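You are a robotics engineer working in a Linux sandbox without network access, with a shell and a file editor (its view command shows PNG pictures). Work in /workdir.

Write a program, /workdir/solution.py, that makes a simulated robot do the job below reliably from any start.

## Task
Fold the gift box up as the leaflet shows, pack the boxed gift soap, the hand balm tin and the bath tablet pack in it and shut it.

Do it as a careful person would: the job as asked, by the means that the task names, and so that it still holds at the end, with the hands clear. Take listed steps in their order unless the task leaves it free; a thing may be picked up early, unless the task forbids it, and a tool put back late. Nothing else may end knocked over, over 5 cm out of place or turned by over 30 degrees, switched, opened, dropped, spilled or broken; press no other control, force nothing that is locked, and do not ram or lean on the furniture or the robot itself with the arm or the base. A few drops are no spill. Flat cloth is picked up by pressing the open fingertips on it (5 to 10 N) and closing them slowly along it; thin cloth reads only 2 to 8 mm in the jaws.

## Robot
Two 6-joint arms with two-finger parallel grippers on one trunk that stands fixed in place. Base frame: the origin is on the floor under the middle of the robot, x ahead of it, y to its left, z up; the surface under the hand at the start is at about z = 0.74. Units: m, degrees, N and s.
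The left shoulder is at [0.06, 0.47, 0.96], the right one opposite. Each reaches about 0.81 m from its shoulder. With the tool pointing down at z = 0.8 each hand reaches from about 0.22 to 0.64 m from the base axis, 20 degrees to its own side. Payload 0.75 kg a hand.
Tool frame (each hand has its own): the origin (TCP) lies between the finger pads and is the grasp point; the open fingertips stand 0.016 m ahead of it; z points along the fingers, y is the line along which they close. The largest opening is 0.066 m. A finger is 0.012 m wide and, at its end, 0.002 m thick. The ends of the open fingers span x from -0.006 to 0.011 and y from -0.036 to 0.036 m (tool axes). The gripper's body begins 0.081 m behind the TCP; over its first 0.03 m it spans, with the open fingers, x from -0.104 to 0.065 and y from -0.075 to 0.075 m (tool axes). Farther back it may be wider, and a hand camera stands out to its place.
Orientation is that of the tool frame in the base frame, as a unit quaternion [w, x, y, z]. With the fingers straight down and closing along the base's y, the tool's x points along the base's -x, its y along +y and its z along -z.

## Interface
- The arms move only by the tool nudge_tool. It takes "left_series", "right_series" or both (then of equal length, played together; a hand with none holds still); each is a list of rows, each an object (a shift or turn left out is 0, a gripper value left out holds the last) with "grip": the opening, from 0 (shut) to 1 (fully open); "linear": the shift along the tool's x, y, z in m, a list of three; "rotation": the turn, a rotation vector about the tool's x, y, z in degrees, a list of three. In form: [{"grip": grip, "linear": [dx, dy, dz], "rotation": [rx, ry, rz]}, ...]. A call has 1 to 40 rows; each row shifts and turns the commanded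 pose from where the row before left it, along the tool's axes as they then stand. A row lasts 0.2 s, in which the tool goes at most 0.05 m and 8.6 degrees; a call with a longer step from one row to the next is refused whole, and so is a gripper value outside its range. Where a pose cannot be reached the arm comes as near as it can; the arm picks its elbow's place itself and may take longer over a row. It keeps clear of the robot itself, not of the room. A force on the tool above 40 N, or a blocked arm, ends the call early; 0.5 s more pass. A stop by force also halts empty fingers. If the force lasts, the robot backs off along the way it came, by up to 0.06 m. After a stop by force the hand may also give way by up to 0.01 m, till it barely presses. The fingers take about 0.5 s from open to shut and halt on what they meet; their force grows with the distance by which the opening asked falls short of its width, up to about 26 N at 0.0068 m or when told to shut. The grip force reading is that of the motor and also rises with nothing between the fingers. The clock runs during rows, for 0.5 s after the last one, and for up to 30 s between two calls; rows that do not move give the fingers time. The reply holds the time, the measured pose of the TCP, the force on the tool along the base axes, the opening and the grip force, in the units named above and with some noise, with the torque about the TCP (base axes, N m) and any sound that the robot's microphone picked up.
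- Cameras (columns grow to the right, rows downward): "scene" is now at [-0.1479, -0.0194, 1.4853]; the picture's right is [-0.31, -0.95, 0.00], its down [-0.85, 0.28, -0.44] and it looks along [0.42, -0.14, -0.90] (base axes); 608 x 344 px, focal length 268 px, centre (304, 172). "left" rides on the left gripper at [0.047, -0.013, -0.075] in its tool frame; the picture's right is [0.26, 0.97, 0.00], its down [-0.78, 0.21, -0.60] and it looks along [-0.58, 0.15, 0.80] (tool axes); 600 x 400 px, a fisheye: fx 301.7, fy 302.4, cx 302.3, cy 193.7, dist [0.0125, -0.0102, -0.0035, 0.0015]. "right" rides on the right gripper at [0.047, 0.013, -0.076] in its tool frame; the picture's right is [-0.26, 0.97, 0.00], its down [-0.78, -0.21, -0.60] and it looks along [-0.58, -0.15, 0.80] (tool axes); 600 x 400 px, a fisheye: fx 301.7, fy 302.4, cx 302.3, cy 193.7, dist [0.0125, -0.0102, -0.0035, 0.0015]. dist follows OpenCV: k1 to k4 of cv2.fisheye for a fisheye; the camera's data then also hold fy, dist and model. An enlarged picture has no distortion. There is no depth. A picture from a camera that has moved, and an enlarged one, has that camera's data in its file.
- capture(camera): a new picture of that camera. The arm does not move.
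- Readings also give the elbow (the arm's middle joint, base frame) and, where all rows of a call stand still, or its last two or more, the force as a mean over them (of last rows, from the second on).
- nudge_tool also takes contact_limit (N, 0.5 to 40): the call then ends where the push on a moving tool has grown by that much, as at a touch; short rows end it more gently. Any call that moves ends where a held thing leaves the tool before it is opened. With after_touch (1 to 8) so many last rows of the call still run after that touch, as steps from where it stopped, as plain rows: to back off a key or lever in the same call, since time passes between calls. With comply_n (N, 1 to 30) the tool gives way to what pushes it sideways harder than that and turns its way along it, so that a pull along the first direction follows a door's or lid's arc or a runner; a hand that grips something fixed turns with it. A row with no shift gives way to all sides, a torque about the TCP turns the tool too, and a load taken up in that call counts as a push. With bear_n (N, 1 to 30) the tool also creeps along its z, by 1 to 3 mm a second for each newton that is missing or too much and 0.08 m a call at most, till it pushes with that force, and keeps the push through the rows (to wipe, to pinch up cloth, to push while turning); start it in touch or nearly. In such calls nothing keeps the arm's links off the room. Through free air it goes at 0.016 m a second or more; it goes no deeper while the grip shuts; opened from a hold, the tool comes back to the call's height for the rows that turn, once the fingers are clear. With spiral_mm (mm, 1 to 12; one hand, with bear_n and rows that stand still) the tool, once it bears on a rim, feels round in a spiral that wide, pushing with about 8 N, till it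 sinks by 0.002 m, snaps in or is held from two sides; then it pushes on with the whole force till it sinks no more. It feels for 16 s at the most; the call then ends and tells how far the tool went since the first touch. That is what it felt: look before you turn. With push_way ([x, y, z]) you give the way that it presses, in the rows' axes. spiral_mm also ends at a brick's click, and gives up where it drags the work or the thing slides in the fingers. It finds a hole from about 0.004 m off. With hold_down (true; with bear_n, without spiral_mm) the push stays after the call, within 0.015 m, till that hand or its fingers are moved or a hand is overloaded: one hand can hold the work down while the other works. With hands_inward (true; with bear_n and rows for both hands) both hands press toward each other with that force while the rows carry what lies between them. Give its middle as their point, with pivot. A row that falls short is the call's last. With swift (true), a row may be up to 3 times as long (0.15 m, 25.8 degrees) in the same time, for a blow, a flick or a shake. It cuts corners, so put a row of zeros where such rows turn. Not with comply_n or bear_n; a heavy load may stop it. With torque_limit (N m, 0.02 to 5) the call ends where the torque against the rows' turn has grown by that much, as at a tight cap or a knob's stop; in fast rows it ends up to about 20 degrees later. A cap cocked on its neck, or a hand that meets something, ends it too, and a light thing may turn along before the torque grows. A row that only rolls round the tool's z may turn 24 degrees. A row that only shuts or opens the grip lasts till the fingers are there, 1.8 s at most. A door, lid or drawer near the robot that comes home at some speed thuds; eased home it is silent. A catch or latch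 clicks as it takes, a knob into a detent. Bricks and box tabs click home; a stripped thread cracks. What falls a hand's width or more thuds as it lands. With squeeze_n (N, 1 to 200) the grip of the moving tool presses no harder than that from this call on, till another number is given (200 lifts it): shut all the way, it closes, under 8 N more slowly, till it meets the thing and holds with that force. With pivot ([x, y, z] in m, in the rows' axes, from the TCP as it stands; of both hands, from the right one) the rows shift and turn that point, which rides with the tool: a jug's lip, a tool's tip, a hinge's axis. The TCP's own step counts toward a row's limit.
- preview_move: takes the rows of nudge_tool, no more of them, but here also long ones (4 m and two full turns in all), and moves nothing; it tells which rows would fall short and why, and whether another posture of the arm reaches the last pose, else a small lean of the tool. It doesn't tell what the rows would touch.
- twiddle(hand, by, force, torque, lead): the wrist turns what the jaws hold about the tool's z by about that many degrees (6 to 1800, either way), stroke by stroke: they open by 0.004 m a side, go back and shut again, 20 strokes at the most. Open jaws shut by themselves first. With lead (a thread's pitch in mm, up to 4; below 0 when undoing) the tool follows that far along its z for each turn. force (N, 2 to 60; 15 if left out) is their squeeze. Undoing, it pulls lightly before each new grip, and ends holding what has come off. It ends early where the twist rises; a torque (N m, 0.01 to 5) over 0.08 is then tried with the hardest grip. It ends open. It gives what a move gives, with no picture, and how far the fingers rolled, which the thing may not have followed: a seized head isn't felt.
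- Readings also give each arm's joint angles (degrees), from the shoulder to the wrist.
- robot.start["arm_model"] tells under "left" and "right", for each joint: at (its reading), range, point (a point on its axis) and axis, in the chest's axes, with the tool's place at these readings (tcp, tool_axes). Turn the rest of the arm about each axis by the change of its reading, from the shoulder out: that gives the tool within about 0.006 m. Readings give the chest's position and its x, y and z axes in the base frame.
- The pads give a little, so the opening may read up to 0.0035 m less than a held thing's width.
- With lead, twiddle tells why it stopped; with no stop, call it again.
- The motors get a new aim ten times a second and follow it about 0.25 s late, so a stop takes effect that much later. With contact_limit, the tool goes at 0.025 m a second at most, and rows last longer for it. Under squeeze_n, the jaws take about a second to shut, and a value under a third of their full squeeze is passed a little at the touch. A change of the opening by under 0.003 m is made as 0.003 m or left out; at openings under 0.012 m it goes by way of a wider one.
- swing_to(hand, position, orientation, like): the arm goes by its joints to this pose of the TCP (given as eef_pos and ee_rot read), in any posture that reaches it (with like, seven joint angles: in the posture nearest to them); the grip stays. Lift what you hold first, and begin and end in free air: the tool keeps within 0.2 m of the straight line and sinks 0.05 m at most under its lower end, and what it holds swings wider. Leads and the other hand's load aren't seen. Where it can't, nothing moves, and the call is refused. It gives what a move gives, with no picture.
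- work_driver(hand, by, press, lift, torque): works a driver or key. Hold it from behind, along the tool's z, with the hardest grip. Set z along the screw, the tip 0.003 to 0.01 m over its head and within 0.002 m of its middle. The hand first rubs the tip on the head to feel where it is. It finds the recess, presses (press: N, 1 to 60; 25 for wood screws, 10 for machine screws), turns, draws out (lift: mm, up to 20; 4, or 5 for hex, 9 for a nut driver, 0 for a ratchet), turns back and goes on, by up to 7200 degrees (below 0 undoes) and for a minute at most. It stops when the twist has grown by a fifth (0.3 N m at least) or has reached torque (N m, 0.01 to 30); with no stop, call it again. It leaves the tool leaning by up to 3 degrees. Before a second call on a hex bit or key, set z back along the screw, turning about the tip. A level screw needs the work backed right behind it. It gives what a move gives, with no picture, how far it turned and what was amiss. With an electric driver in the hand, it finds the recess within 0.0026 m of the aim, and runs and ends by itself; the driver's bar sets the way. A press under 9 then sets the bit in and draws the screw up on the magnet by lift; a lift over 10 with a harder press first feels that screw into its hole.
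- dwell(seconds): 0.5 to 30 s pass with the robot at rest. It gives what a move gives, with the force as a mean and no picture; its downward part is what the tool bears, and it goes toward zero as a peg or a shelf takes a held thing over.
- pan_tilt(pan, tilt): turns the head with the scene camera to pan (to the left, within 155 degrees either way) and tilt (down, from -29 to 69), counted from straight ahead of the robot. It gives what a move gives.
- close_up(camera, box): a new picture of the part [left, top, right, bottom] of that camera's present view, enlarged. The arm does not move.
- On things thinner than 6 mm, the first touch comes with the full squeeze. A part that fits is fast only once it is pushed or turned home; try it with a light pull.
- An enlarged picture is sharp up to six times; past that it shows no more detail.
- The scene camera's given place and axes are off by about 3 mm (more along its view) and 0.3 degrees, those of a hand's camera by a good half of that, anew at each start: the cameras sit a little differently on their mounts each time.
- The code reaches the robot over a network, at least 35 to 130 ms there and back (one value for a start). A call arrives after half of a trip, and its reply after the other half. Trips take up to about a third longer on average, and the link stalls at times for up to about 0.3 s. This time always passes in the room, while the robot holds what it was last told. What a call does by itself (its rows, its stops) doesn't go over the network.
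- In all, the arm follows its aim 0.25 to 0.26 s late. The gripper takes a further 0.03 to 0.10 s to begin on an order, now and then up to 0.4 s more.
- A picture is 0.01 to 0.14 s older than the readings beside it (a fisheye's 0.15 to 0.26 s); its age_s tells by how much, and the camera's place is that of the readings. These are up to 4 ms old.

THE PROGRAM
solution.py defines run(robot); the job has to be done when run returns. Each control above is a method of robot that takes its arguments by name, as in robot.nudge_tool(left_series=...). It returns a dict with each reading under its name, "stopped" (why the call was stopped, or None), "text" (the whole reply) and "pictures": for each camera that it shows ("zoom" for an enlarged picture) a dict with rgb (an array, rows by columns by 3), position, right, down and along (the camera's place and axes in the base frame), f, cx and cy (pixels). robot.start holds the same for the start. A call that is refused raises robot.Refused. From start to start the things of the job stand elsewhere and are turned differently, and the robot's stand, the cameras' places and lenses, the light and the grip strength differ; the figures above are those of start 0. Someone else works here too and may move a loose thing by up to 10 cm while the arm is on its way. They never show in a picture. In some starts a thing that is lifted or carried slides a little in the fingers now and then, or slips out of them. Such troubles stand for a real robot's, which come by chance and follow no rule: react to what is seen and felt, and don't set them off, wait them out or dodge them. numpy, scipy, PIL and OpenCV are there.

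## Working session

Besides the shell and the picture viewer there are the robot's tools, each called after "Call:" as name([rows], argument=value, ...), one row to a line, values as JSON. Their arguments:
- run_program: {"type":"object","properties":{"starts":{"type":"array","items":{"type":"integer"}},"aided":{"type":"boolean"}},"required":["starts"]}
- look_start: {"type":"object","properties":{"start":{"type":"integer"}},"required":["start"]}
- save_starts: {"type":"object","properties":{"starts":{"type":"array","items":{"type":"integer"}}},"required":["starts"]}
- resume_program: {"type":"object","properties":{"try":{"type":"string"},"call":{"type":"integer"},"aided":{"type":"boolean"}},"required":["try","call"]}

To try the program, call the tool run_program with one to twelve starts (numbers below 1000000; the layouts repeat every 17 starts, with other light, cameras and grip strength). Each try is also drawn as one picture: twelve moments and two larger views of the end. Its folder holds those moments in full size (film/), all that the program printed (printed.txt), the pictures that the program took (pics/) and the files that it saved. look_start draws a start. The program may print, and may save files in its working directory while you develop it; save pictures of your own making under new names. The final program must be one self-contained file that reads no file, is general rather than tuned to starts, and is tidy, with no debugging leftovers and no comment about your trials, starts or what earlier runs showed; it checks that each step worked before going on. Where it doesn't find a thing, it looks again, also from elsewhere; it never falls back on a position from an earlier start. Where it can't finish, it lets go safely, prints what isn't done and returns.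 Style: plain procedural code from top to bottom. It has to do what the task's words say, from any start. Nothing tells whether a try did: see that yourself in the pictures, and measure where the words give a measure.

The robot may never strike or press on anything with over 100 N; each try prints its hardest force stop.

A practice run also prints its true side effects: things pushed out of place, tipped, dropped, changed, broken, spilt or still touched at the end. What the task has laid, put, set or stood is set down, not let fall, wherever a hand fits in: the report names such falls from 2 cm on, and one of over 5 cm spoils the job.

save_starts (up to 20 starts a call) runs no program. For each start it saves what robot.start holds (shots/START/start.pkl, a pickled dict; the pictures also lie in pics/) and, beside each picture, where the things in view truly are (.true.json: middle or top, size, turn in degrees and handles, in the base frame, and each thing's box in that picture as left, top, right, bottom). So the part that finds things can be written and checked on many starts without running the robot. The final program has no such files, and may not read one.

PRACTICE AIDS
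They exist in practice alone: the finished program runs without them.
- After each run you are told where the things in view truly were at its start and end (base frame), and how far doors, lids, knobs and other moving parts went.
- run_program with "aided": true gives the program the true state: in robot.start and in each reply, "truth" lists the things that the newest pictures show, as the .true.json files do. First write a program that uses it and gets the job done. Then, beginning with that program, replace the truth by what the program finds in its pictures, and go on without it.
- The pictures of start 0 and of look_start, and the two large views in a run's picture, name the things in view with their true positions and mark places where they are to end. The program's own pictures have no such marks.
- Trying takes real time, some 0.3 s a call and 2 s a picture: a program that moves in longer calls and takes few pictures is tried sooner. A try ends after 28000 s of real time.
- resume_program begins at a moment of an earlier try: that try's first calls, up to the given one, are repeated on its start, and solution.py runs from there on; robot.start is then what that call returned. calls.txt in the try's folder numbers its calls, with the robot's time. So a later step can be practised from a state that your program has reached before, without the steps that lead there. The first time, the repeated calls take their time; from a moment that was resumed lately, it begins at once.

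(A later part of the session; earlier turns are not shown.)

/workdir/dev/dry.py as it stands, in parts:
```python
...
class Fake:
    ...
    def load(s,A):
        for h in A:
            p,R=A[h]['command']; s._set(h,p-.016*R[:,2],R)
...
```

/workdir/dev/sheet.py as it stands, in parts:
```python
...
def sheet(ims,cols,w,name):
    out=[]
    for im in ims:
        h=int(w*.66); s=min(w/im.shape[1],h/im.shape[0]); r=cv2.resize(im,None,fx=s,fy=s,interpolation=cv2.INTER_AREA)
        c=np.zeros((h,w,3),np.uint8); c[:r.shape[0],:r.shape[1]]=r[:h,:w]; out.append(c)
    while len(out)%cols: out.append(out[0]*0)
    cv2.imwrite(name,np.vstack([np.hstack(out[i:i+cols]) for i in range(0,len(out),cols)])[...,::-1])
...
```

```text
truly, at the end (base frame, m): gift box middle [0.326, -0.02, 0.741], turned -9.0 degrees; boxed gift soap middle [0.354, -0.002, 0.754], turned 171.0 degrees; gift box inside top [0.326, -0.019, 0.743], turned -9.0 degrees; hand balm tin middle [0.287, 0.012, 0.753], turned 24.0 degrees; gift box wall top middle [0.314, -0.098, 0.795], turned to 89.5 degrees (shut 90.0, open 0.0); gift box front wall middle [0.314, -0.101, 0.768], turned to 89.5 degrees (shut 90.0, open 0.0); gift box right front ear middle [0.371, -0.107, 0.768], turned to 89.6 degrees (shut 90.0, open 0.0); gift box inner wall middle [0.315, -0.094, 0.768], turned to 89.7 degrees (shut 90.0, open 0.0); gift box lid flap middle [0.315, -0.091, 0.766], turned to 87.5 degrees (shut 90.0, open 0.0); gift box left front ear middle [0.257, -0.089, 0.768], turned to 89.6 degrees (shut 90.0, open 0.0); gift box left back ear middle [0.281, 0.066, 0.768], turned to 89.6 degrees (shut 90.0, open 0.0)
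truly, parts that move: gift box inner wall turns from 90 (shut) to 0 (open) degrees: -0 at the start, -0 to 109.4 on the way, 89.7 at the end; gift box right front ear turns from 90 (shut) to 0 (open) degrees: -0 at the start, -67.3 to 148.3 on the way, 89.6 at the end; gift box front wall turns from 90 (shut) to 0 (open) degrees: -0 at the start, -0 to 90.5 on the way, 89.5 at the end; gift box wall top turns from 90 (shut) to 0 (open) degrees: -0 at the start, -0 to 97.2 on the way, 89.5 at the end; gift box right side turns from 90 (shut) to 0 (open) degrees: -0 at the start, -0 to 157.5 on the way, 90 at the end; gift box left side turns from 90 (shut) to 0 (open) degrees: -0 at the start, -0 to 154.6 on the way, 89.5 at the end; gift box left front ear turns from 90 (shut) to 0 (open) degrees: -0 at the start, -58.2 to 147.7 on the way, 89.6 at the end; gift box back wall turns from 90 (shut) to 0 (open) degrees: -0 at the start, -0.9 to 90.5 on the way, 89.9 at the end
The gift box is folded, packed and shut.

start 118: the program ran to its end; ended at 1000 s after 578 calls; force stops 0; side effects: none; picture: runs/081_start118/film.png
truly, at the start (base frame, m): gift box middle [0.327, 0.101, 0.741], turned 7.0 degrees; boxed gift soap middle [0.346, -0.198, 0.751], turned 136.0 degrees; gift box inside top [0.327, 0.103, 0.743], turned 7.0 degrees; hand balm tin middle [0.505, -0.088, 0.75], turned -2.0 degrees; bath tablet pack middle [0.56, -0.175, 0.75], turned 38.0 degrees; gift box inner wall middle [0.347, -0.065, 0.741], turned to -0.0 degrees (shut 90.0, open 0.0); gift box wall top middle [0.343, -0.036, 0.741], turned to -0.0 degrees (shut 90.0, open 0.0); gift box left side middle [0.215, 0.088, 0.741], turned to -0.0 degrees (shut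 90.0, open 0.0); gift box front wall middle [0.34, -0.007, 0.741], turned to -0.0 degrees (shut 90.0, open 0.0); gift box right front ear middle [0.452, 0.008, 0.741], turned to -0.0 degrees (shut 90.0, open 0.0); gift box left front ear middle [0.227, -0.019, 0.741], turned to -0.0 degrees (shut 90.0, open 0.0); gift box back wall middle [0.314, 0.209, 0.741], turned to -0.0 degrees (shut 90.0, open 0.0); gift box left back ear middle [0.202, 0.195, 0.741], turned to 0.0 degrees (shut 90.0, open 0.0); gift box right side middle [0.439, 0.114, 0.741], turned to -0.0 degrees (shut 90.0, open 0.0); gift box right back ear middle [0.427, 0.221, 0.741], turned to 0.0 degrees (shut 90.0, open 0.0); gift box lid middle [0.302, 0.311, 0.741], turned to 0.0 degrees (shut 90.0, open 0.0)
truly, at the end (base frame, m): gift box middle [0.329, -0.029, 0.741], turned -8.0 degrees; gift box inside top [0.329, -0.028, 0.743], turned -8.0 degrees; hand balm tin middle [0.294, 0.002, 0.753], turned -9.0 degrees; bath tablet pack middle [0.301, -0.055, 0.753], turned -8.0 degrees; gift box wall top middle [0.318, -0.107, 0.795], turned to 89.6 degrees (shut 90.0, open 0.0); gift box front wall middle [0.318, -0.11, 0.768], turned to 89.5 degrees (shut 90.0, open 0.0); gift box right front ear middle [0.375, -0.115, 0.768], turned to 89.6 degrees (shut 90.0, open 0.0); gift box inner wall middle [0.319, -0.103, 0.768], turned to 89.6 degrees (shut 90.0, open 0.0); gift box left front ear middle [0.261, -0.099, 0.768], turned to 89.6 degrees (shut 90.0, open 0.0); gift box lid flap middle [0.319, -0.099, 0.766], turned to 86.8 degrees (shut 90.0, open 0.0); leaflet middle [0.657, 0.26, 0.873], turned -85.0 degrees
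truly, parts that move: gift box inner wall turns from 90 (shut) to 0 (open) degrees: -0 at the start, -0 to 109.6 on the way, 89.6 at the end; gift box wall top turns from 90 (shut) to 0 (open) degrees: -0 at the start, -0 to 96.6 on the way, 89.6 at the end; gift box left side turns from 90 (shut) to 0 (open) degrees: -0 at the start, -0 to 154.7 on the way, 89.9 at the end; gift box front wall turns from 90 (shut) to 0 (open) degrees: -0 at the start, -0 to 90.5 on the way, 89.5 at the end; gift box right front ear turns from 90 (shut) to 0 (open) degrees: -0 at the start, -67.1 to 143 on the way, 89.6 at the end; gift box left front ear turns from 90 (shut) to 0 (open) degrees: -0 at the start, -58.4 to 148.9 on the way, 89.6 at the end; gift box back wall turns from 90 (shut) to 0 (open) degrees: -0 at the start, -0.7 to 90.5 on the way, 89.4 at the end; gift box left back ear turns from 90 (shut) to 0 (open) degrees: 0 at the start, -58.4 to 146.9 on the way, 89.6 at the end
The gift box is folded, packed and shut.

start 119: the program ran to its end; ended at 932 s after 551 calls; force stops 0; side effects: none; picture: runs/081_start119/film.png
truly, at the start (base frame, m): gift box middle [0.376, 0.085, 0.741], turned 24.0 degrees; boxed gift soap middle [0.491, -0.199, 0.751], turned -79.0 degrees; gift box inside top [0.376, 0.086, 0.743], turned 24.0 degrees; hand balm tin middle [0.28, -0.199, 0.75], turned 32.0 degrees; bath tablet pack middle [0.378, -0.204, 0.75], turned 92.0 degrees; gift box left side middle [0.273, 0.038, 0.741], turned to -0.0 degrees (shut 90.0, open 0.0); gift box left front ear middle [0.317, -0.06, 0.741], turned to -0.0 degrees (shut 90.0, open 0.0); gift box left back ear middle [0.229, 0.137, 0.741], turned to 0.0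 degrees (shut 90.0, open 0.0); gift box front wall middle [0.421, -0.014, 0.741], turned to -0.0 degrees (shut 90.0, open 0.0); gift box wall top middle [0.433, -0.041, 0.741], turned to -0.0 degrees (shut 90.0, open 0.0); gift box back wall middle [0.332, 0.183, 0.741], turned to -0.0 degrees (shut 90.0, open 0.0); gift box inner wall middle [0.445, -0.068, 0.741], turned to -0.0 degrees (shut 90.0, open 0.0); tape dispenser middle [0.698, -0.47, 0.776], turned -78.0 degrees; gift box right side middle [0.48, 0.131, 0.741], turned to -0.0 degrees (shut 90.0, open 0.0); gift box left lid wing middle [0.195, 0.239, 0.741], turned to 0.0 degrees (shut 90.0, open 0.0); gift box right front ear middle [0.523, 0.033, 0.741], turned to -0.0 degrees (shut 90.0, open 0.0)
truly, at the end (base frame, m): gift box middle [0.332, -0.027, 0.741], turned -9.0 degrees; boxed gift soap middle [0.362, -0.011, 0.754], turned -8.0 degrees; gift box inside top [0.332, -0.025, 0.743], turned -9.0 degrees; bath tablet pack middle [0.305, -0.052, 0.753], turned -10.0 degrees; gift box wall top middle [0.32, -0.105, 0.795], turned to 89.2 degrees (shut 90.0, open 0.0); gift box front wall middle [0.32, -0.108, 0.768], turned to 89.5 degrees (shut 90.0, open 0.0); gift box right front ear middle [0.377, -0.113, 0.768], turned to 89.6 degrees (shut 90.0, open 0.0); gift box inner wall middle [0.321, -0.101, 0.768], turned to 90.0 degrees (shut 90.0, open 0.0); gift box lid flap middle [0.321, -0.097, 0.766], turned to 87.6 degrees (shut 90.0, open 0.0); gift box left front ear middle [0.263, -0.096, 0.768], turned to 89.6 degrees (shut 90.0, open 0.0)
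truly, parts that move: gift box left side turns from 90 (shut) to 0 (open) degrees: -0 at the start, -0 to 154.4 on the way, 89.5 at the end; gift box left front ear turns from 90 (shut) to 0 (open) degrees: -0 at the start, -57.4 to 146 on the way, 89.6 at the end; gift box left back ear turns from 90 (shut) to 0 (open) degrees: 0 at the start, -57.3 to 144.6 on the way, 89.6 at the end; gift box front wall turns from 90 (shut) to 0 (open) degrees: -0 at the start, -0 to 90.5 on the way, 89.5 at the end; gift box wall top turns from 90 (shut) to 0 (open) degrees: -0 at the start, -0 to 96.7 on the way, 89.2 at the end; gift box back wall turns from 90 (shut) to 0 (open) degrees: -0 at the start, -1.1 to 90.4 on the way, 90 at the end; gift box inner wall turns from 90 (shut) to 0 (open) degrees: -0 at the start, -0 to 109.7 on the way, 90 at the end; gift box right side turns from 90 (shut) to 0 (open) degrees: -0 at the start, -0 to 157.3 on the way, 89.7 at the end
The gift box is folded, packed and shut.

start 120: the program ran to its end; ended at 977 s after 579 calls; force stops 0; side effects: none; picture: runs/081_start120/film.png
truly, at the start (base frame, m): gift box middle [0.466, 0.253, 0.741], turned -2.0 degrees; boxed gift soap middle [0.305, 0.032, 0.751], turned -40.0 degrees; gift box inside top [0.466, 0.255, 0.743], turned -2.0 degrees; hand balm tin middle [0.484, -0.071, 0.75], turned 73.0 degrees; bath tablet pack middle [0.529, -0.213, 0.75], turned -110.0 degrees; gift box left side middle [0.353, 0.256, 0.741], turned to -0.0 degrees (shut 90.0, open 0.0); gift box left front ear middle [0.35, 0.149, 0.741], turned to -0.0 degrees (shut 90.0, open 0.0); gift box left back ear middle [0.357, 0.364, 0.741], turned to 0.0 degrees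 (shut 90.0, open 0.0); gift box front wall middle [0.463, 0.145, 0.741], turned to -0.0 degrees (shut 90.0, open 0.0); gift box wall top middle [0.462, 0.115, 0.741], turned to -0.0 degrees (shut 90.0, open 0.0); gift box back wall middle [0.47, 0.361, 0.741], turned to -0.0 degrees (shut 90.0, open 0.0); gift box inner wall middle [0.461, 0.085, 0.741], turned to -0.0 degrees (shut 90.0, open 0.0); gift box right side middle [0.579, 0.249, 0.741], turned to -0.0 degrees (shut 90.0, open 0.0); gift box left lid wing middle [0.371, 0.471, 0.741], turned to 0.0 degrees (shut 90.0, open 0.0); gift box right front ear middle [0.576, 0.142, 0.741], turned to -0.0 degrees (shut 90.0, open 0.0); gift box lid middle [0.473, 0.464, 0.741], turned to 0.0 degrees (shut 90.0, open 0.0)
truly, at the end (base frame, m): gift box middle [0.325, -0.029, 0.741], turned -9.0 degrees; gift box inside top [0.325, -0.028, 0.743], turned -9.0 degrees; hand balm tin middle [0.289, 0.0, 0.753], turned 65.0 degrees; bath tablet pack middle [0.301, -0.055, 0.753], turned 170.0 degrees; gift box wall top middle [0.312, -0.107, 0.795], turned to 89.2 degrees (shut 90.0, open 0.0); gift box front wall middle [0.312, -0.11, 0.768], turned to 89.5 degrees (shut 90.0, open 0.0); gift box right front ear middle [0.369, -0.116, 0.768], turned to 89.6 degrees (shut 90.0, open 0.0); gift box inner wall middle [0.313, -0.103, 0.768], turned to 90.0 degrees (shut 90.0, open 0.0); gift box lid flap middle [0.314, -0.099, 0.766], turned to 85.6 degrees (shut 90.0, open 0.0); gift box left front ear middle [0.256, -0.097, 0.768], turned to 89.6 degrees (shut 90.0, open 0.0)
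truly, parts that move: gift box left side turns from 90 (shut) to 0 (open) degrees: -0 at the start, -0 to 153.6 on the way, 89.6 at the end; gift box left front ear turns from 90 (shut) to 0 (open) degrees: -0 at the start, -54.6 to 147.3 on the way, 89.6 at the end; gift box left back ear turns from 90 (shut) to 0 (open) degrees: 0 at the start, -54.6 to 145.6 on the way, 89.5 at the end; gift box front wall turns from 90 (shut) to 0 (open) degrees: -0 at the start, -0 to 90.5 on the way, 89.5 at the end; gift box wall top turns from 90 (shut) to 0 (open) degrees: -0 at the start, -0 to 96.6 on the way, 89.2 at the end; gift box back wall turns from 90 (shut) to 0 (open) degrees: -0 at the start, -1 to 90.5 on the way, 88.3 at the end; gift box inner wall turns from 90 (shut) to 0 (open) degrees: -0 at the start, -0 to 109.4 on the way, 90 at the end; gift box right side turns from 90 (shut) to 0 (open) degrees: -0 at the start, -0 to 157.6 on the way, 89.8 at the end
The gift box is folded, packed and shut.

start 121: the program ran to its end; ended at 956 s after 560 calls; force stops 0; side effects: none; picture: runs/081_start121/film.png
truly, at the start (base frame, m): gift box middle [0.354, 0.102, 0.741], turned 14.0 degrees; boxed gift soap middle [0.263, -0.189, 0.751], turned 111.0 degrees; gift box inside top [0.353, 0.104, 0.743], turned 14.0 degrees; hand balm tin middle [0.387, -0.298, 0.75], turned 64.0 degrees; bath tablet pack middle [0.572, -0.225, 0.75], turned 180.0 degrees; gift box front wall middle [0.381, -0.003, 0.741], turned to -0.0 degrees (shut 90.0, open 0.0); gift box wall top middle [0.388, -0.032, 0.741], turned to -0.0 degrees (shut 90.0, open 0.0); gift box left side middle [0.244, 0.074, 0.741], turned to -0.0 degrees (shut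 90.0, open 0.0); gift box left front ear middle [0.271, -0.03, 0.741], turned to -0.0 degrees (shut 90.0, open 0.0); gift box inner wall middle [0.395, -0.06, 0.741], turned to -0.0 degrees (shut 90.0, open 0.0); gift box right side middle [0.463, 0.13, 0.741], turned to -0.0 degrees (shut 90.0, open 0.0); gift box right front ear middle [0.49, 0.026, 0.741], turned to -0.0 degrees (shut 90.0, open 0.0); gift box back wall middle [0.327, 0.207, 0.741], turned to -0.0 degrees (shut 90.0, open 0.0); gift box left back ear middle [0.218, 0.178, 0.741], turned to 0.0 degrees (shut 90.0, open 0.0); gift box right back ear middle [0.437, 0.234, 0.741], turned to 0.0 degrees (shut 90.0, open 0.0); gift box lid middle [0.301, 0.307, 0.741], turned to 0.0 degrees (shut 90.0, open 0.0)
truly, at the end (base frame, m): gift box middle [0.333, -0.027, 0.741], turned -8.0 degrees; boxed gift soap middle [0.359, -0.007, 0.754], turned 170.0 degrees; gift box inside top [0.333, -0.025, 0.743], turned -8.0 degrees; bath tablet pack middle [0.31, -0.054, 0.753], turned 171.0 degrees; gift box wall top middle [0.322, -0.104, 0.795], turned to 89.9 degrees (shut 90.0, open 0.0); gift box front wall middle [0.321, -0.108, 0.768], turned to 89.5 degrees (shut 90.0, open 0.0); gift box right front ear middle [0.378, -0.112, 0.768], turned to 89.6 degrees (shut 90.0, open 0.0); gift box inner wall middle [0.322, -0.101, 0.768], turned to 89.3 degrees (shut 90.0, open 0.0); gift box lid flap middle [0.323, -0.097, 0.766], turned to 87.4 degrees (shut 90.0, open 0.0)
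truly, parts that move: gift box front wall turns from 90 (shut) to 0 (open) degrees: -0 at the start, -0 to 90.5 on the way, 89.5 at the end; gift box wall top turns from 90 (shut) to 0 (open) degrees: -0 at the start, -0 to 96.5 on the way, 89.9 at the end; gift box left side turns from 90 (shut) to 0 (open) degrees: -0 at the start, -0 to 154.4 on the way, 89.5 at the end; gift box left front ear turns from 90 (shut) to 0 (open) degrees: -0 at the start, -57.1 to 148.9 on the way, 89.6 at the end; gift box inner wall turns from 90 (shut) to 0 (open) degrees: -0 at the start, -0 to 109.6 on the way, 89.3 at the end; gift box right side turns from 90 (shut) to 0 (open) degrees: -0 at the start, -0 to 155.6 on the way, 89.7 at the end; gift box right front ear turns from 90 (shut) to 0 (open) degrees: -0 at the start, -61.1 to 147.7 on the way, 89.6 at the end; gift box back wall turns from 90 (shut) to 0 (open) degrees: -0 at the start, -1 to 90.5 on the way, 89.9 at the end
The gift box is folded, packed and shut.

start 122: the program ran to its end; ended at 968 s after 585 calls; force stops 0; side effects: none; picture: runs/081_start122/film.png
truly, at the start (base frame, m): gift box middle [0.389, 0.151, 0.741], turned -1.0 degrees; boxed gift soap middle [0.328, -0.149, 0.751], turned -31.0 degrees; gift box inside top [0.389, 0.153, 0.743], turned -1.0 degrees; hand balm tin middle [0.611, -0.178, 0.75], turned 78.0 degrees; bath tablet pack middle [0.514, -0.096, 0.75], turned 101.0 degrees; gift box left side middle [0.276, 0.153, 0.741], turned to -0.0 degrees (shut 90.0, open 0.0); gift box left front ear middle [0.274, 0.046, 0.741], turned to -0.0 degrees (shut 90.0, open 0.0); gift box front wall middle [0.387, 0.043, 0.741], turned to -0.0 degrees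 (shut 90.0, open 0.0); gift box left back ear middle [0.279, 0.261, 0.741], turned to 0.0 degrees (shut 90.0, open 0.0); gift box back wall middle [0.392, 0.259, 0.741], turned to -0.0 degrees (shut 90.0, open 0.0); gift box wall top middle [0.386, 0.013, 0.741], turned to -0.0 degrees (shut 90.0, open 0.0); gift box inner wall middle [0.386, -0.017, 0.741], turned to -0.0 degrees (shut 90.0, open 0.0); gift box right side middle [0.503, 0.148, 0.741], turned to -0.0 degrees (shut 90.0, open 0.0); gift box right front ear middle [0.5, 0.041, 0.741], turned to -0.0 degrees (shut 90.0, open 0.0); gift box right back ear middle [0.505, 0.256, 0.741], turned to 0.0 degrees (shut 90.0, open 0.0); gift box left lid wing middle [0.292, 0.368, 0.741], turned to 0.0 degrees (shut 90.0, open 0.0)
truly, at the end (base frame, m): gift box middle [0.327, -0.025, 0.741], turned -10.0 degrees; boxed gift soap middle [0.359, -0.008, 0.754], turned -9.0 degrees; gift box inside top [0.327, -0.023, 0.743], turned -10.0 degrees; hand balm tin middle [0.29, 0.005, 0.753], turned 40.0 degrees; bath tablet pack middle [0.302, -0.049, 0.753], turned -10.0 degrees; gift box wall top middle [0.314, -0.102, 0.795], turned to 88.9 degrees (shut 90.0, open 0.0); gift box front wall middle [0.313, -0.105, 0.768], turned to 89.5 degrees (shut 90.0, open 0.0); gift box right front ear middle [0.37, -0.112, 0.768], turned to 89.6 degrees (shut 90.0, open 0.0); gift box inner wall middle [0.314, -0.098, 0.769], turned to 90.3 degrees (shut 90.0, open 0.0); gift box lid flap middle [0.315, -0.094, 0.766], turned to 85.8 degrees (shut 90.0, open 0.0); gift box left back ear middle [0.284, 0.063, 0.768], turned to 89.5 degrees (shut 90.0, open 0.0)
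truly, parts that move: gift box left side turns from 90 (shut) to 0 (open) degrees: -0 at the start, -0 to 152.7 on the way, 89.6 at the end; gift box left front ear turns from 90 (shut) to 0 (open) degrees: -0 at the start, -51.6 to 148.7 on the way, 89.6 at the end; gift box front wall turns from 90 (shut) to 0 (open) degrees: -0 at the start, -0 to 90.5 on the way, 89.5 at the end; gift box left back ear turns from 90 (shut) to 0 (open) degrees: 0 at the start, -51.6 to 145.4 on the way, 89.5 at the end; gift box back wall turns from 90 (shut) to 0 (open) degrees: -0 at the start, -0.9 to 90.5 on the way, 88.5 at the end; gift box wall top turns from 90 (shut) to 0 (open) degrees: -0 at the start, -0 to 96.6 on the way, 88.9 at the end; gift box inner wall turns from 90 (shut) to 0 (open) degrees: -0 at the start, -0 to 109.4 on the way, 90.3 at the end; gift box right side turns from 90 (shut) to 0 (open) degrees: -0 at the start, -0 to 157.6 on the way, 90 at the end
The gift box is folded, packed and shut.

start 123: the program ran to its end; ended at 973 s after 562 calls; force stops 0; side effects: none; picture: runs/081_start123/film.png
truly, at the start (base frame, m): gift box middle [0.427, 0.158, 0.741], turned 24.0 degrees; boxed gift soap middle [0.305, -0.139, 0.751], turned 32.0 degrees; gift box inside top [0.426, 0.159, 0.743], turned 24.0 degrees; hand balm tin middle [0.549, -0.092, 0.75], turned -13.0 degrees; bath tablet pack middle [0.427, -0.269, 0.75], turned 9.0 degrees; gift box left side middle [0.324, 0.111, 0.741], turned to -0.0 degrees (shut 90.0, open 0.0); gift box left back ear middle [0.28, 0.209, 0.741], turned to 0.0 degrees (shut 90.0, open 0.0); gift box back wall middle [0.383, 0.256, 0.741], turned to -0.0 degrees (shut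 90.0, open 0.0); gift box left front ear middle [0.368, 0.013, 0.741], turned to -0.0 degrees (shut 90.0, open 0.0); gift box left lid wing middle [0.246, 0.311, 0.741], turned to 0.0 degrees (shut 90.0, open 0.0); gift box front wall middle [0.471, 0.059, 0.741], turned to -0.0 degrees (shut 90.0, open 0.0); gift box lid middle [0.341, 0.35, 0.741], turned to 0.0 degrees (shut 90.0, open 0.0); gift box wall top middle [0.484, 0.031, 0.741], turned to -0.0 degrees (shut 90.0, open 0.0); gift box inner wall middle [0.496, 0.005, 0.741], turned to -0.0 degrees (shut 90.0, open 0.0); gift box right side middle [0.53, 0.204, 0.741], turned to -0.0 degrees (shut 90.0, open 0.0); gift box right back ear middle [0.486, 0.302, 0.741], turned to 0.0 degrees (shut 90.0, open 0.0)
truly, at the end (base frame, m): gift box middle [0.334, -0.027, 0.741], turned -9.0 degrees; boxed gift soap middle [0.362, -0.006, 0.754], turned 169.0 degrees; gift box inside top [0.334, -0.025, 0.743], turned -9.0 degrees; hand balm tin middle [0.3, 0.003, 0.753], turned -21.0 degrees; bath tablet pack middle [0.31, -0.051, 0.753], turned -9.0 degrees; gift box wall top middle [0.321, -0.104, 0.795], turned to 90.4 degrees (shut 90.0, open 0.0); gift box front wall middle [0.321, -0.108, 0.768], turned to 89.5 degrees (shut 90.0, open 0.0); gift box right front ear middle [0.378, -0.113, 0.768], turned to 89.6 degrees (shut 90.0, open 0.0); gift box inner wall middle [0.322, -0.101, 0.768], turned to 88.8 degrees (shut 90.0, open 0.0); gift box lid flap middle [0.322, -0.096, 0.769], turned to 86.4 degrees (shut 90.0, open 0.0); gift box left front ear middle [0.265, -0.095, 0.768], turned to 89.6 degrees (shut 90.0, open 0.0); gift box left back ear middle [0.29, 0.06, 0.768], turned to 89.5 degrees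 (shut 90.0, open 0.0)
truly, parts that move: gift box left side turns from 90 (shut) to 0 (open) degrees: -0 at the start, -0 to 154.9 on the way, 89.8 at the end; gift box left back ear turns from 90 (shut) to 0 (open) degrees: 0 at the start, -59.2 to 145.8 on the way, 89.5 at the end; gift box back wall turns from 90 (shut) to 0 (open) degrees: -0 at the start, -1.2 to 90.5 on the way, 89.5 at the end; gift box left front ear turns from 90 (shut) to 0 (open) degrees: -0 at the start, -59.2 to 148.7 on the way, 89.6 at the end; gift box left lid wing turns from 90 (shut) to 0 (open) degrees: 0 at the start, 0 to 163.8 on the way, 96.1 at the end; gift box front wall turns from 90 (shut) to 0 (open) degrees: -0 at the start, -0 to 90.5 on the way, 89.5 at the end; gift box lid turns from 90 (shut) to 0 (open) degrees: 0 at the start, -7.8 to 93.4 on the way, 93.4 at the end; gift box wall top turns from 90 (shut) to 0 (open) degrees: -0 at the start, -0 to 97.4 on the way, 90.4 at the end
The gift box is folded, packed and shut.

start 124: the program ran to its end; ended at 1008 s after 581 calls; force stops 0; side effects: none; picture: runs/081_start124/film.png
truly, at the start (base frame, m): gift box middle [0.288, 0.135, 0.741], turned 2.0 degrees; boxed gift soap middle [0.311, -0.141, 0.751], turned 177.0 degrees; gift box inside top [0.288, 0.137, 0.743], turned 2.0 degrees; hand balm tin middle [0.437, -0.065, 0.75], turned -41.0 degrees; bath tablet pack middle [0.535, -0.107, 0.75], turned -155.0 degrees; gift box inner wall middle [0.293, -0.032, 0.741], turned to -0.0 degrees (shut 90.0, open 0.0); gift box right front ear middle [0.404, 0.031, 0.741], turned to -0.0 degrees (shut 90.0, open 0.0); gift box wall top middle [0.292, -0.003, 0.741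], turned to -0.0 degrees (shut 90.0, open 0.0); gift box right back ear middle [0.398, 0.246, 0.741], turned to 0.0 degrees (shut 90.0, open 0.0); gift box right side middle [0.401, 0.139, 0.741], turned to -0.0 degrees (shut 90.0, open 0.0); gift box back wall middle [0.285, 0.243, 0.741], turned to -0.0 degrees (shut 90.0, open 0.0); gift box front wall middle [0.291, 0.027, 0.741], turned to -0.0 degrees (shut 90.0, open 0.0); gift box right lid wing middle [0.384, 0.353, 0.741], turned to 0.0 degrees (shut 90.0, open 0.0); leaflet middle [0.634, 0.259, 0.873], turned -73.0 degrees; gift box lid middle [0.282, 0.346, 0.741], turned to 0.0 degrees (shut 90.0, open 0.0); gift box left back ear middle [0.172, 0.239, 0.741], turned to 0.0 degrees (shut 90.0, open 0.0)
truly, at the end (base frame, m): gift box middle [0.331, -0.038, 0.741], turned -8.0 degrees; gift box inside top [0.331, -0.037, 0.743], turned -8.0 degrees; hand balm tin middle [0.288, -0.007, 0.753], turned 176.0 degrees; bath tablet pack middle [0.308, -0.064, 0.753], turned 172.0 degrees; gift box wall top middle [0.321, -0.116, 0.795], turned to 90.1 degrees (shut 90.0, open 0.0); gift box front wall middle [0.32, -0.12, 0.768], turned to 89.5 degrees (shut 90.0, open 0.0); gift box right front ear middle [0.378, -0.124, 0.768], turned to 89.6 degrees (shut 90.0, open 0.0); gift box inner wall middle [0.321, -0.113, 0.768], turned to 89.1 degrees (shut 90.0, open 0.0); gift box left front ear middle [0.264, -0.108, 0.768], turned to 89.6 degrees (shut 90.0, open 0.0); gift box lid flap middle [0.322, -0.109, 0.766], turned to 87.4 degrees (shut 90.0, open 0.0); leaflet middle [0.639, 0.258, 0.873], turned -74.0 degrees
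truly, parts that move: gift box inner wall turns from 90 (shut) to 0 (open) degrees: -0 at the start, -0 to 109.9 on the way, 89.1 at the end; gift box right front ear turns from 90 (shut) to 0 (open) degrees: -0 at the start, -54.8 to 148.8 on the way, 89.6 at the end; gift box wall top turns from 90 (shut) to 0 (open) degrees: -0 at the start, -0 to 96.9 on the way, 90.1 at the end; gift box right back ear turns from 90 (shut) to 0 (open) degrees: 0 at the start, -54.8 to 145.3 on the way, 89.6 at the end; gift box right side turns from 90 (shut) to 0 (open) degrees: -0 at the start, -0 to 153.6 on the way, 89.5 at the end; gift box back wall turns from 90 (shut) to 0 (open) degrees: -0 at the start, -1.1 to 90.5 on the way, 89.8 at the end; gift box front wall turns from 90 (shut) to 0 (open) degrees: -0 at the start, -0 to 90.5 on the way, 89.5 at the end; gift box right lid wing turns from 90 (shut) to 0 (open) degrees: 0 at the start, 0 to 159.1 on the way, 90.9 at the end
The gift box is folded, packed and shut.

start 129: the program ran to its end; ended at 1014 s after 604 calls; force stops 0; side effects: none; picture: runs/081_start129/film.png
truly, at the start (base frame, m): gift box middle [0.414, 0.246, 0.741], turned 1.0 degrees; boxed gift soap middle [0.27, -0.099, 0.751], turned 109.0 degrees; gift box inside top [0.414, 0.248, 0.743], turned 1.0 degrees; hand balm tin middle [0.509, -0.038, 0.75], turned -21.0 degrees; bath tablet pack middle [0.425, -0.127, 0.75], turned 17.0 degrees; gift box inner wall middle [0.416, 0.078, 0.741], turned to -0.0 degrees (shut 90.0, open 0.0); gift box wall top middle [0.416, 0.108, 0.741], turned to -0.0 degrees (shut 90.0, open 0.0); gift box left front ear middle [0.302, 0.137, 0.741], turned to -0.0 degrees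 (shut 90.0, open 0.0); gift box front wall middle [0.415, 0.138, 0.741], turned to -0.0 degrees (shut 90.0, open 0.0); gift box left side middle [0.301, 0.244, 0.741], turned to -0.0 degrees (shut 90.0, open 0.0); gift box back wall middle [0.412, 0.354, 0.741], turned to -0.0 degrees (shut 90.0, open 0.0); gift box left back ear middle [0.299, 0.352, 0.741], turned to 0.0 degrees (shut 90.0, open 0.0); gift box right side middle [0.527, 0.248, 0.741], turned to -0.0 degrees (shut 90.0, open 0.0); gift box right back ear middle [0.525, 0.355, 0.741], turned to 0.0 degrees (shut 90.0, open 0.0); gift box right front ear middle [0.528, 0.14, 0.741], turned to -0.0 degrees (shut 90.0, open 0.0); gift box lid middle [0.411, 0.457, 0.741], turned to 0.0 degrees (shut 90.0, open 0.0)
truly, at the end (base frame, m): gift box middle [0.333, -0.028, 0.741], turned -9.0 degrees; boxed gift soap middle [0.36, -0.011, 0.754], turned 170.0 degrees; gift box inside top [0.333, -0.027, 0.743], turned -9.0 degrees; hand balm tin middle [0.296, 0.004, 0.753], turned -31.0 degrees; bath tablet pack middle [0.306, -0.057, 0.753], turned -9.0 degrees; gift box wall top middle [0.32, -0.106, 0.794], turned to 90.5 degrees (shut 90.0, open 0.0); gift box front wall middle [0.32, -0.109, 0.768], turned to 89.5 degrees (shut 90.0, open 0.0); gift box right front ear middle [0.377, -0.115, 0.768], turned to 89.6 degrees (shut 90.0, open 0.0); gift box inner wall middle [0.321, -0.102, 0.768], turned to 88.7 degrees (shut 90.0, open 0.0); gift box lid flap middle [0.321, -0.098, 0.774], turned to 87.8 degrees (shut 90.0, open 0.0); gift box left front ear middle [0.264, -0.096, 0.768], turned to 89.6 degrees (shut 90.0, open 0.0)
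truly, parts that move: gift box inner wall turns from 90 (shut) to 0 (open) degrees: -0 at the start, -0 to 109.8 on the way, 88.7 at the end; gift box wall top turns from 90 (shut) to 0 (open) degrees: -0 at the start, -0 to 96.9 on the way, 90.5 at the end; gift box left front ear turns from 90 (shut) to 0 (open) degrees: -0 at the start, -56.4 to 148.7 on the way, 89.6 at the end; gift box front wall turns from 90 (shut) to 0 (open) degrees: -0 at the start, -0 to 90.5 on the way, 89.5 at the end; gift box left side turns from 90 (shut) to 0 (open) degrees: -0 at the start, -0 to 154.1 on the way, 90 at the end; gift box back wall turns from 90 (shut) to 0 (open) degrees: -0 at the start, -1.1 to 90.5 on the way, 89.7 at the end; gift box left back ear turns from 90 (shut) to 0 (open) degrees: 0 at the start, -56.4 to 147 on the way, 89.6 at the end; gift box right side turns from 90 (shut) to 0 (open) degrees: -0 at the start, -0 to 155 on the way, 89.8 at the end
The gift box is folded, packed and shut.
```

View /workdir/runs/081_start129/film.png

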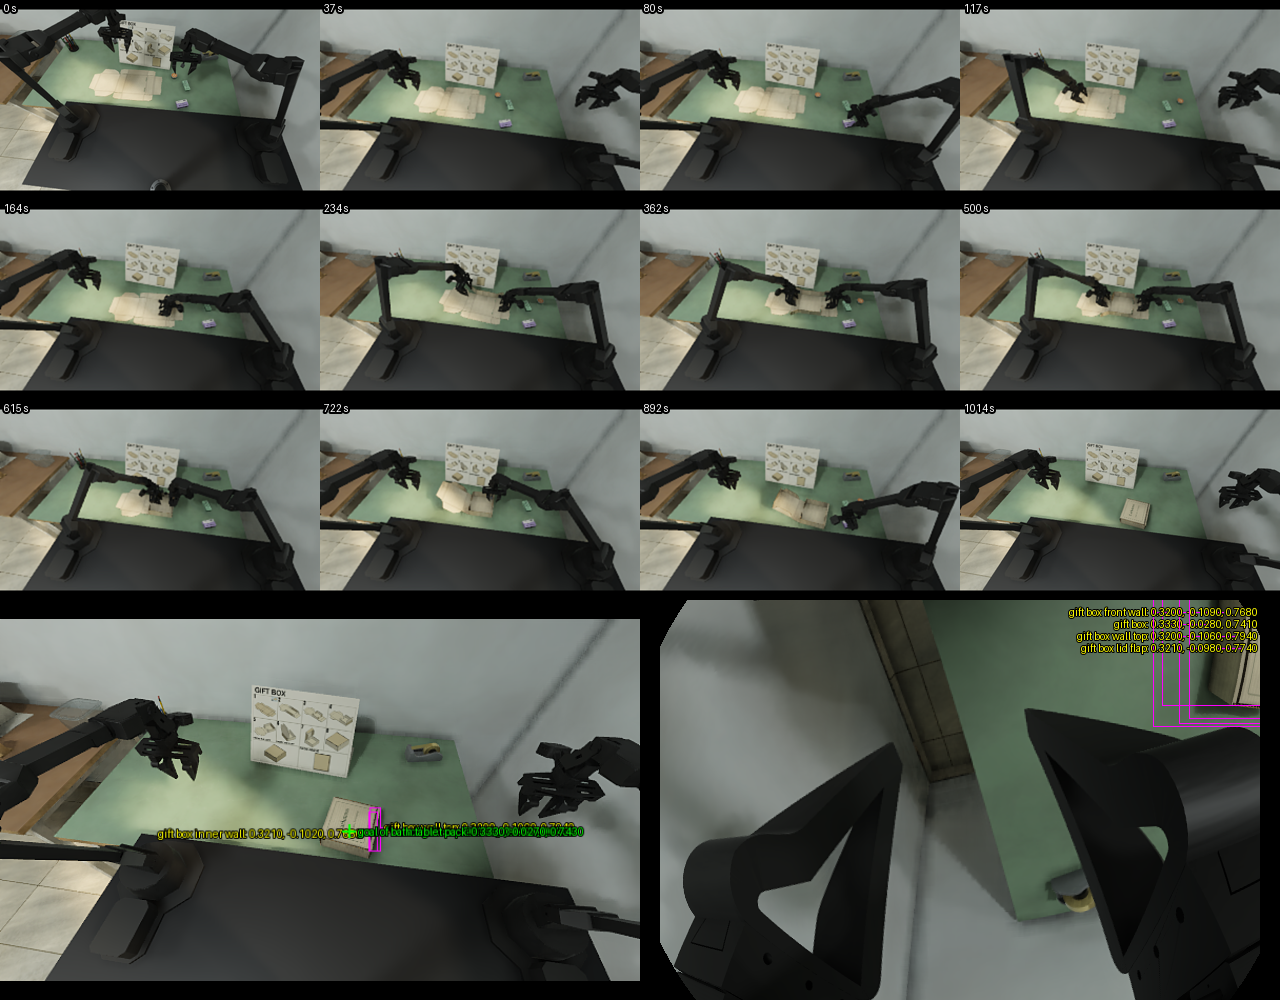

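```bash
cd /workdir && cat runs/081_*/printed.txt | sort | uniq -c; python3 - <<'E'
import glob,cv2,numpy as np,json
rows=[]
for r in sorted(glob.glob('runs/081_*')):
    f=sorted(glob.glob(r+'/pics/*_zoom.png'))
    fs=[json.load(open(p[:-3]+'json'))['f'] for p in f]
    lo=min(fs[-12:]); k=max(i for i in range(len(f)) if abs(fs[i]-lo)<5)
    ims=[cv2.resize(cv2.imread(p),(456,258)) for p in (f[k-1],f[-1])]
    cv2.putText(ims[0],r[-3:],(5,25),0,.8,(0,0,255),2); rows.append(np.hstack(ims))
cv2.imwrite('tmp/sheet.png',np.vstack([np.hstack(rows[i:i+2]) for i in range(0,12,2)]))
E
```

```text
     12 The gift box is folded, packed and shut.
```

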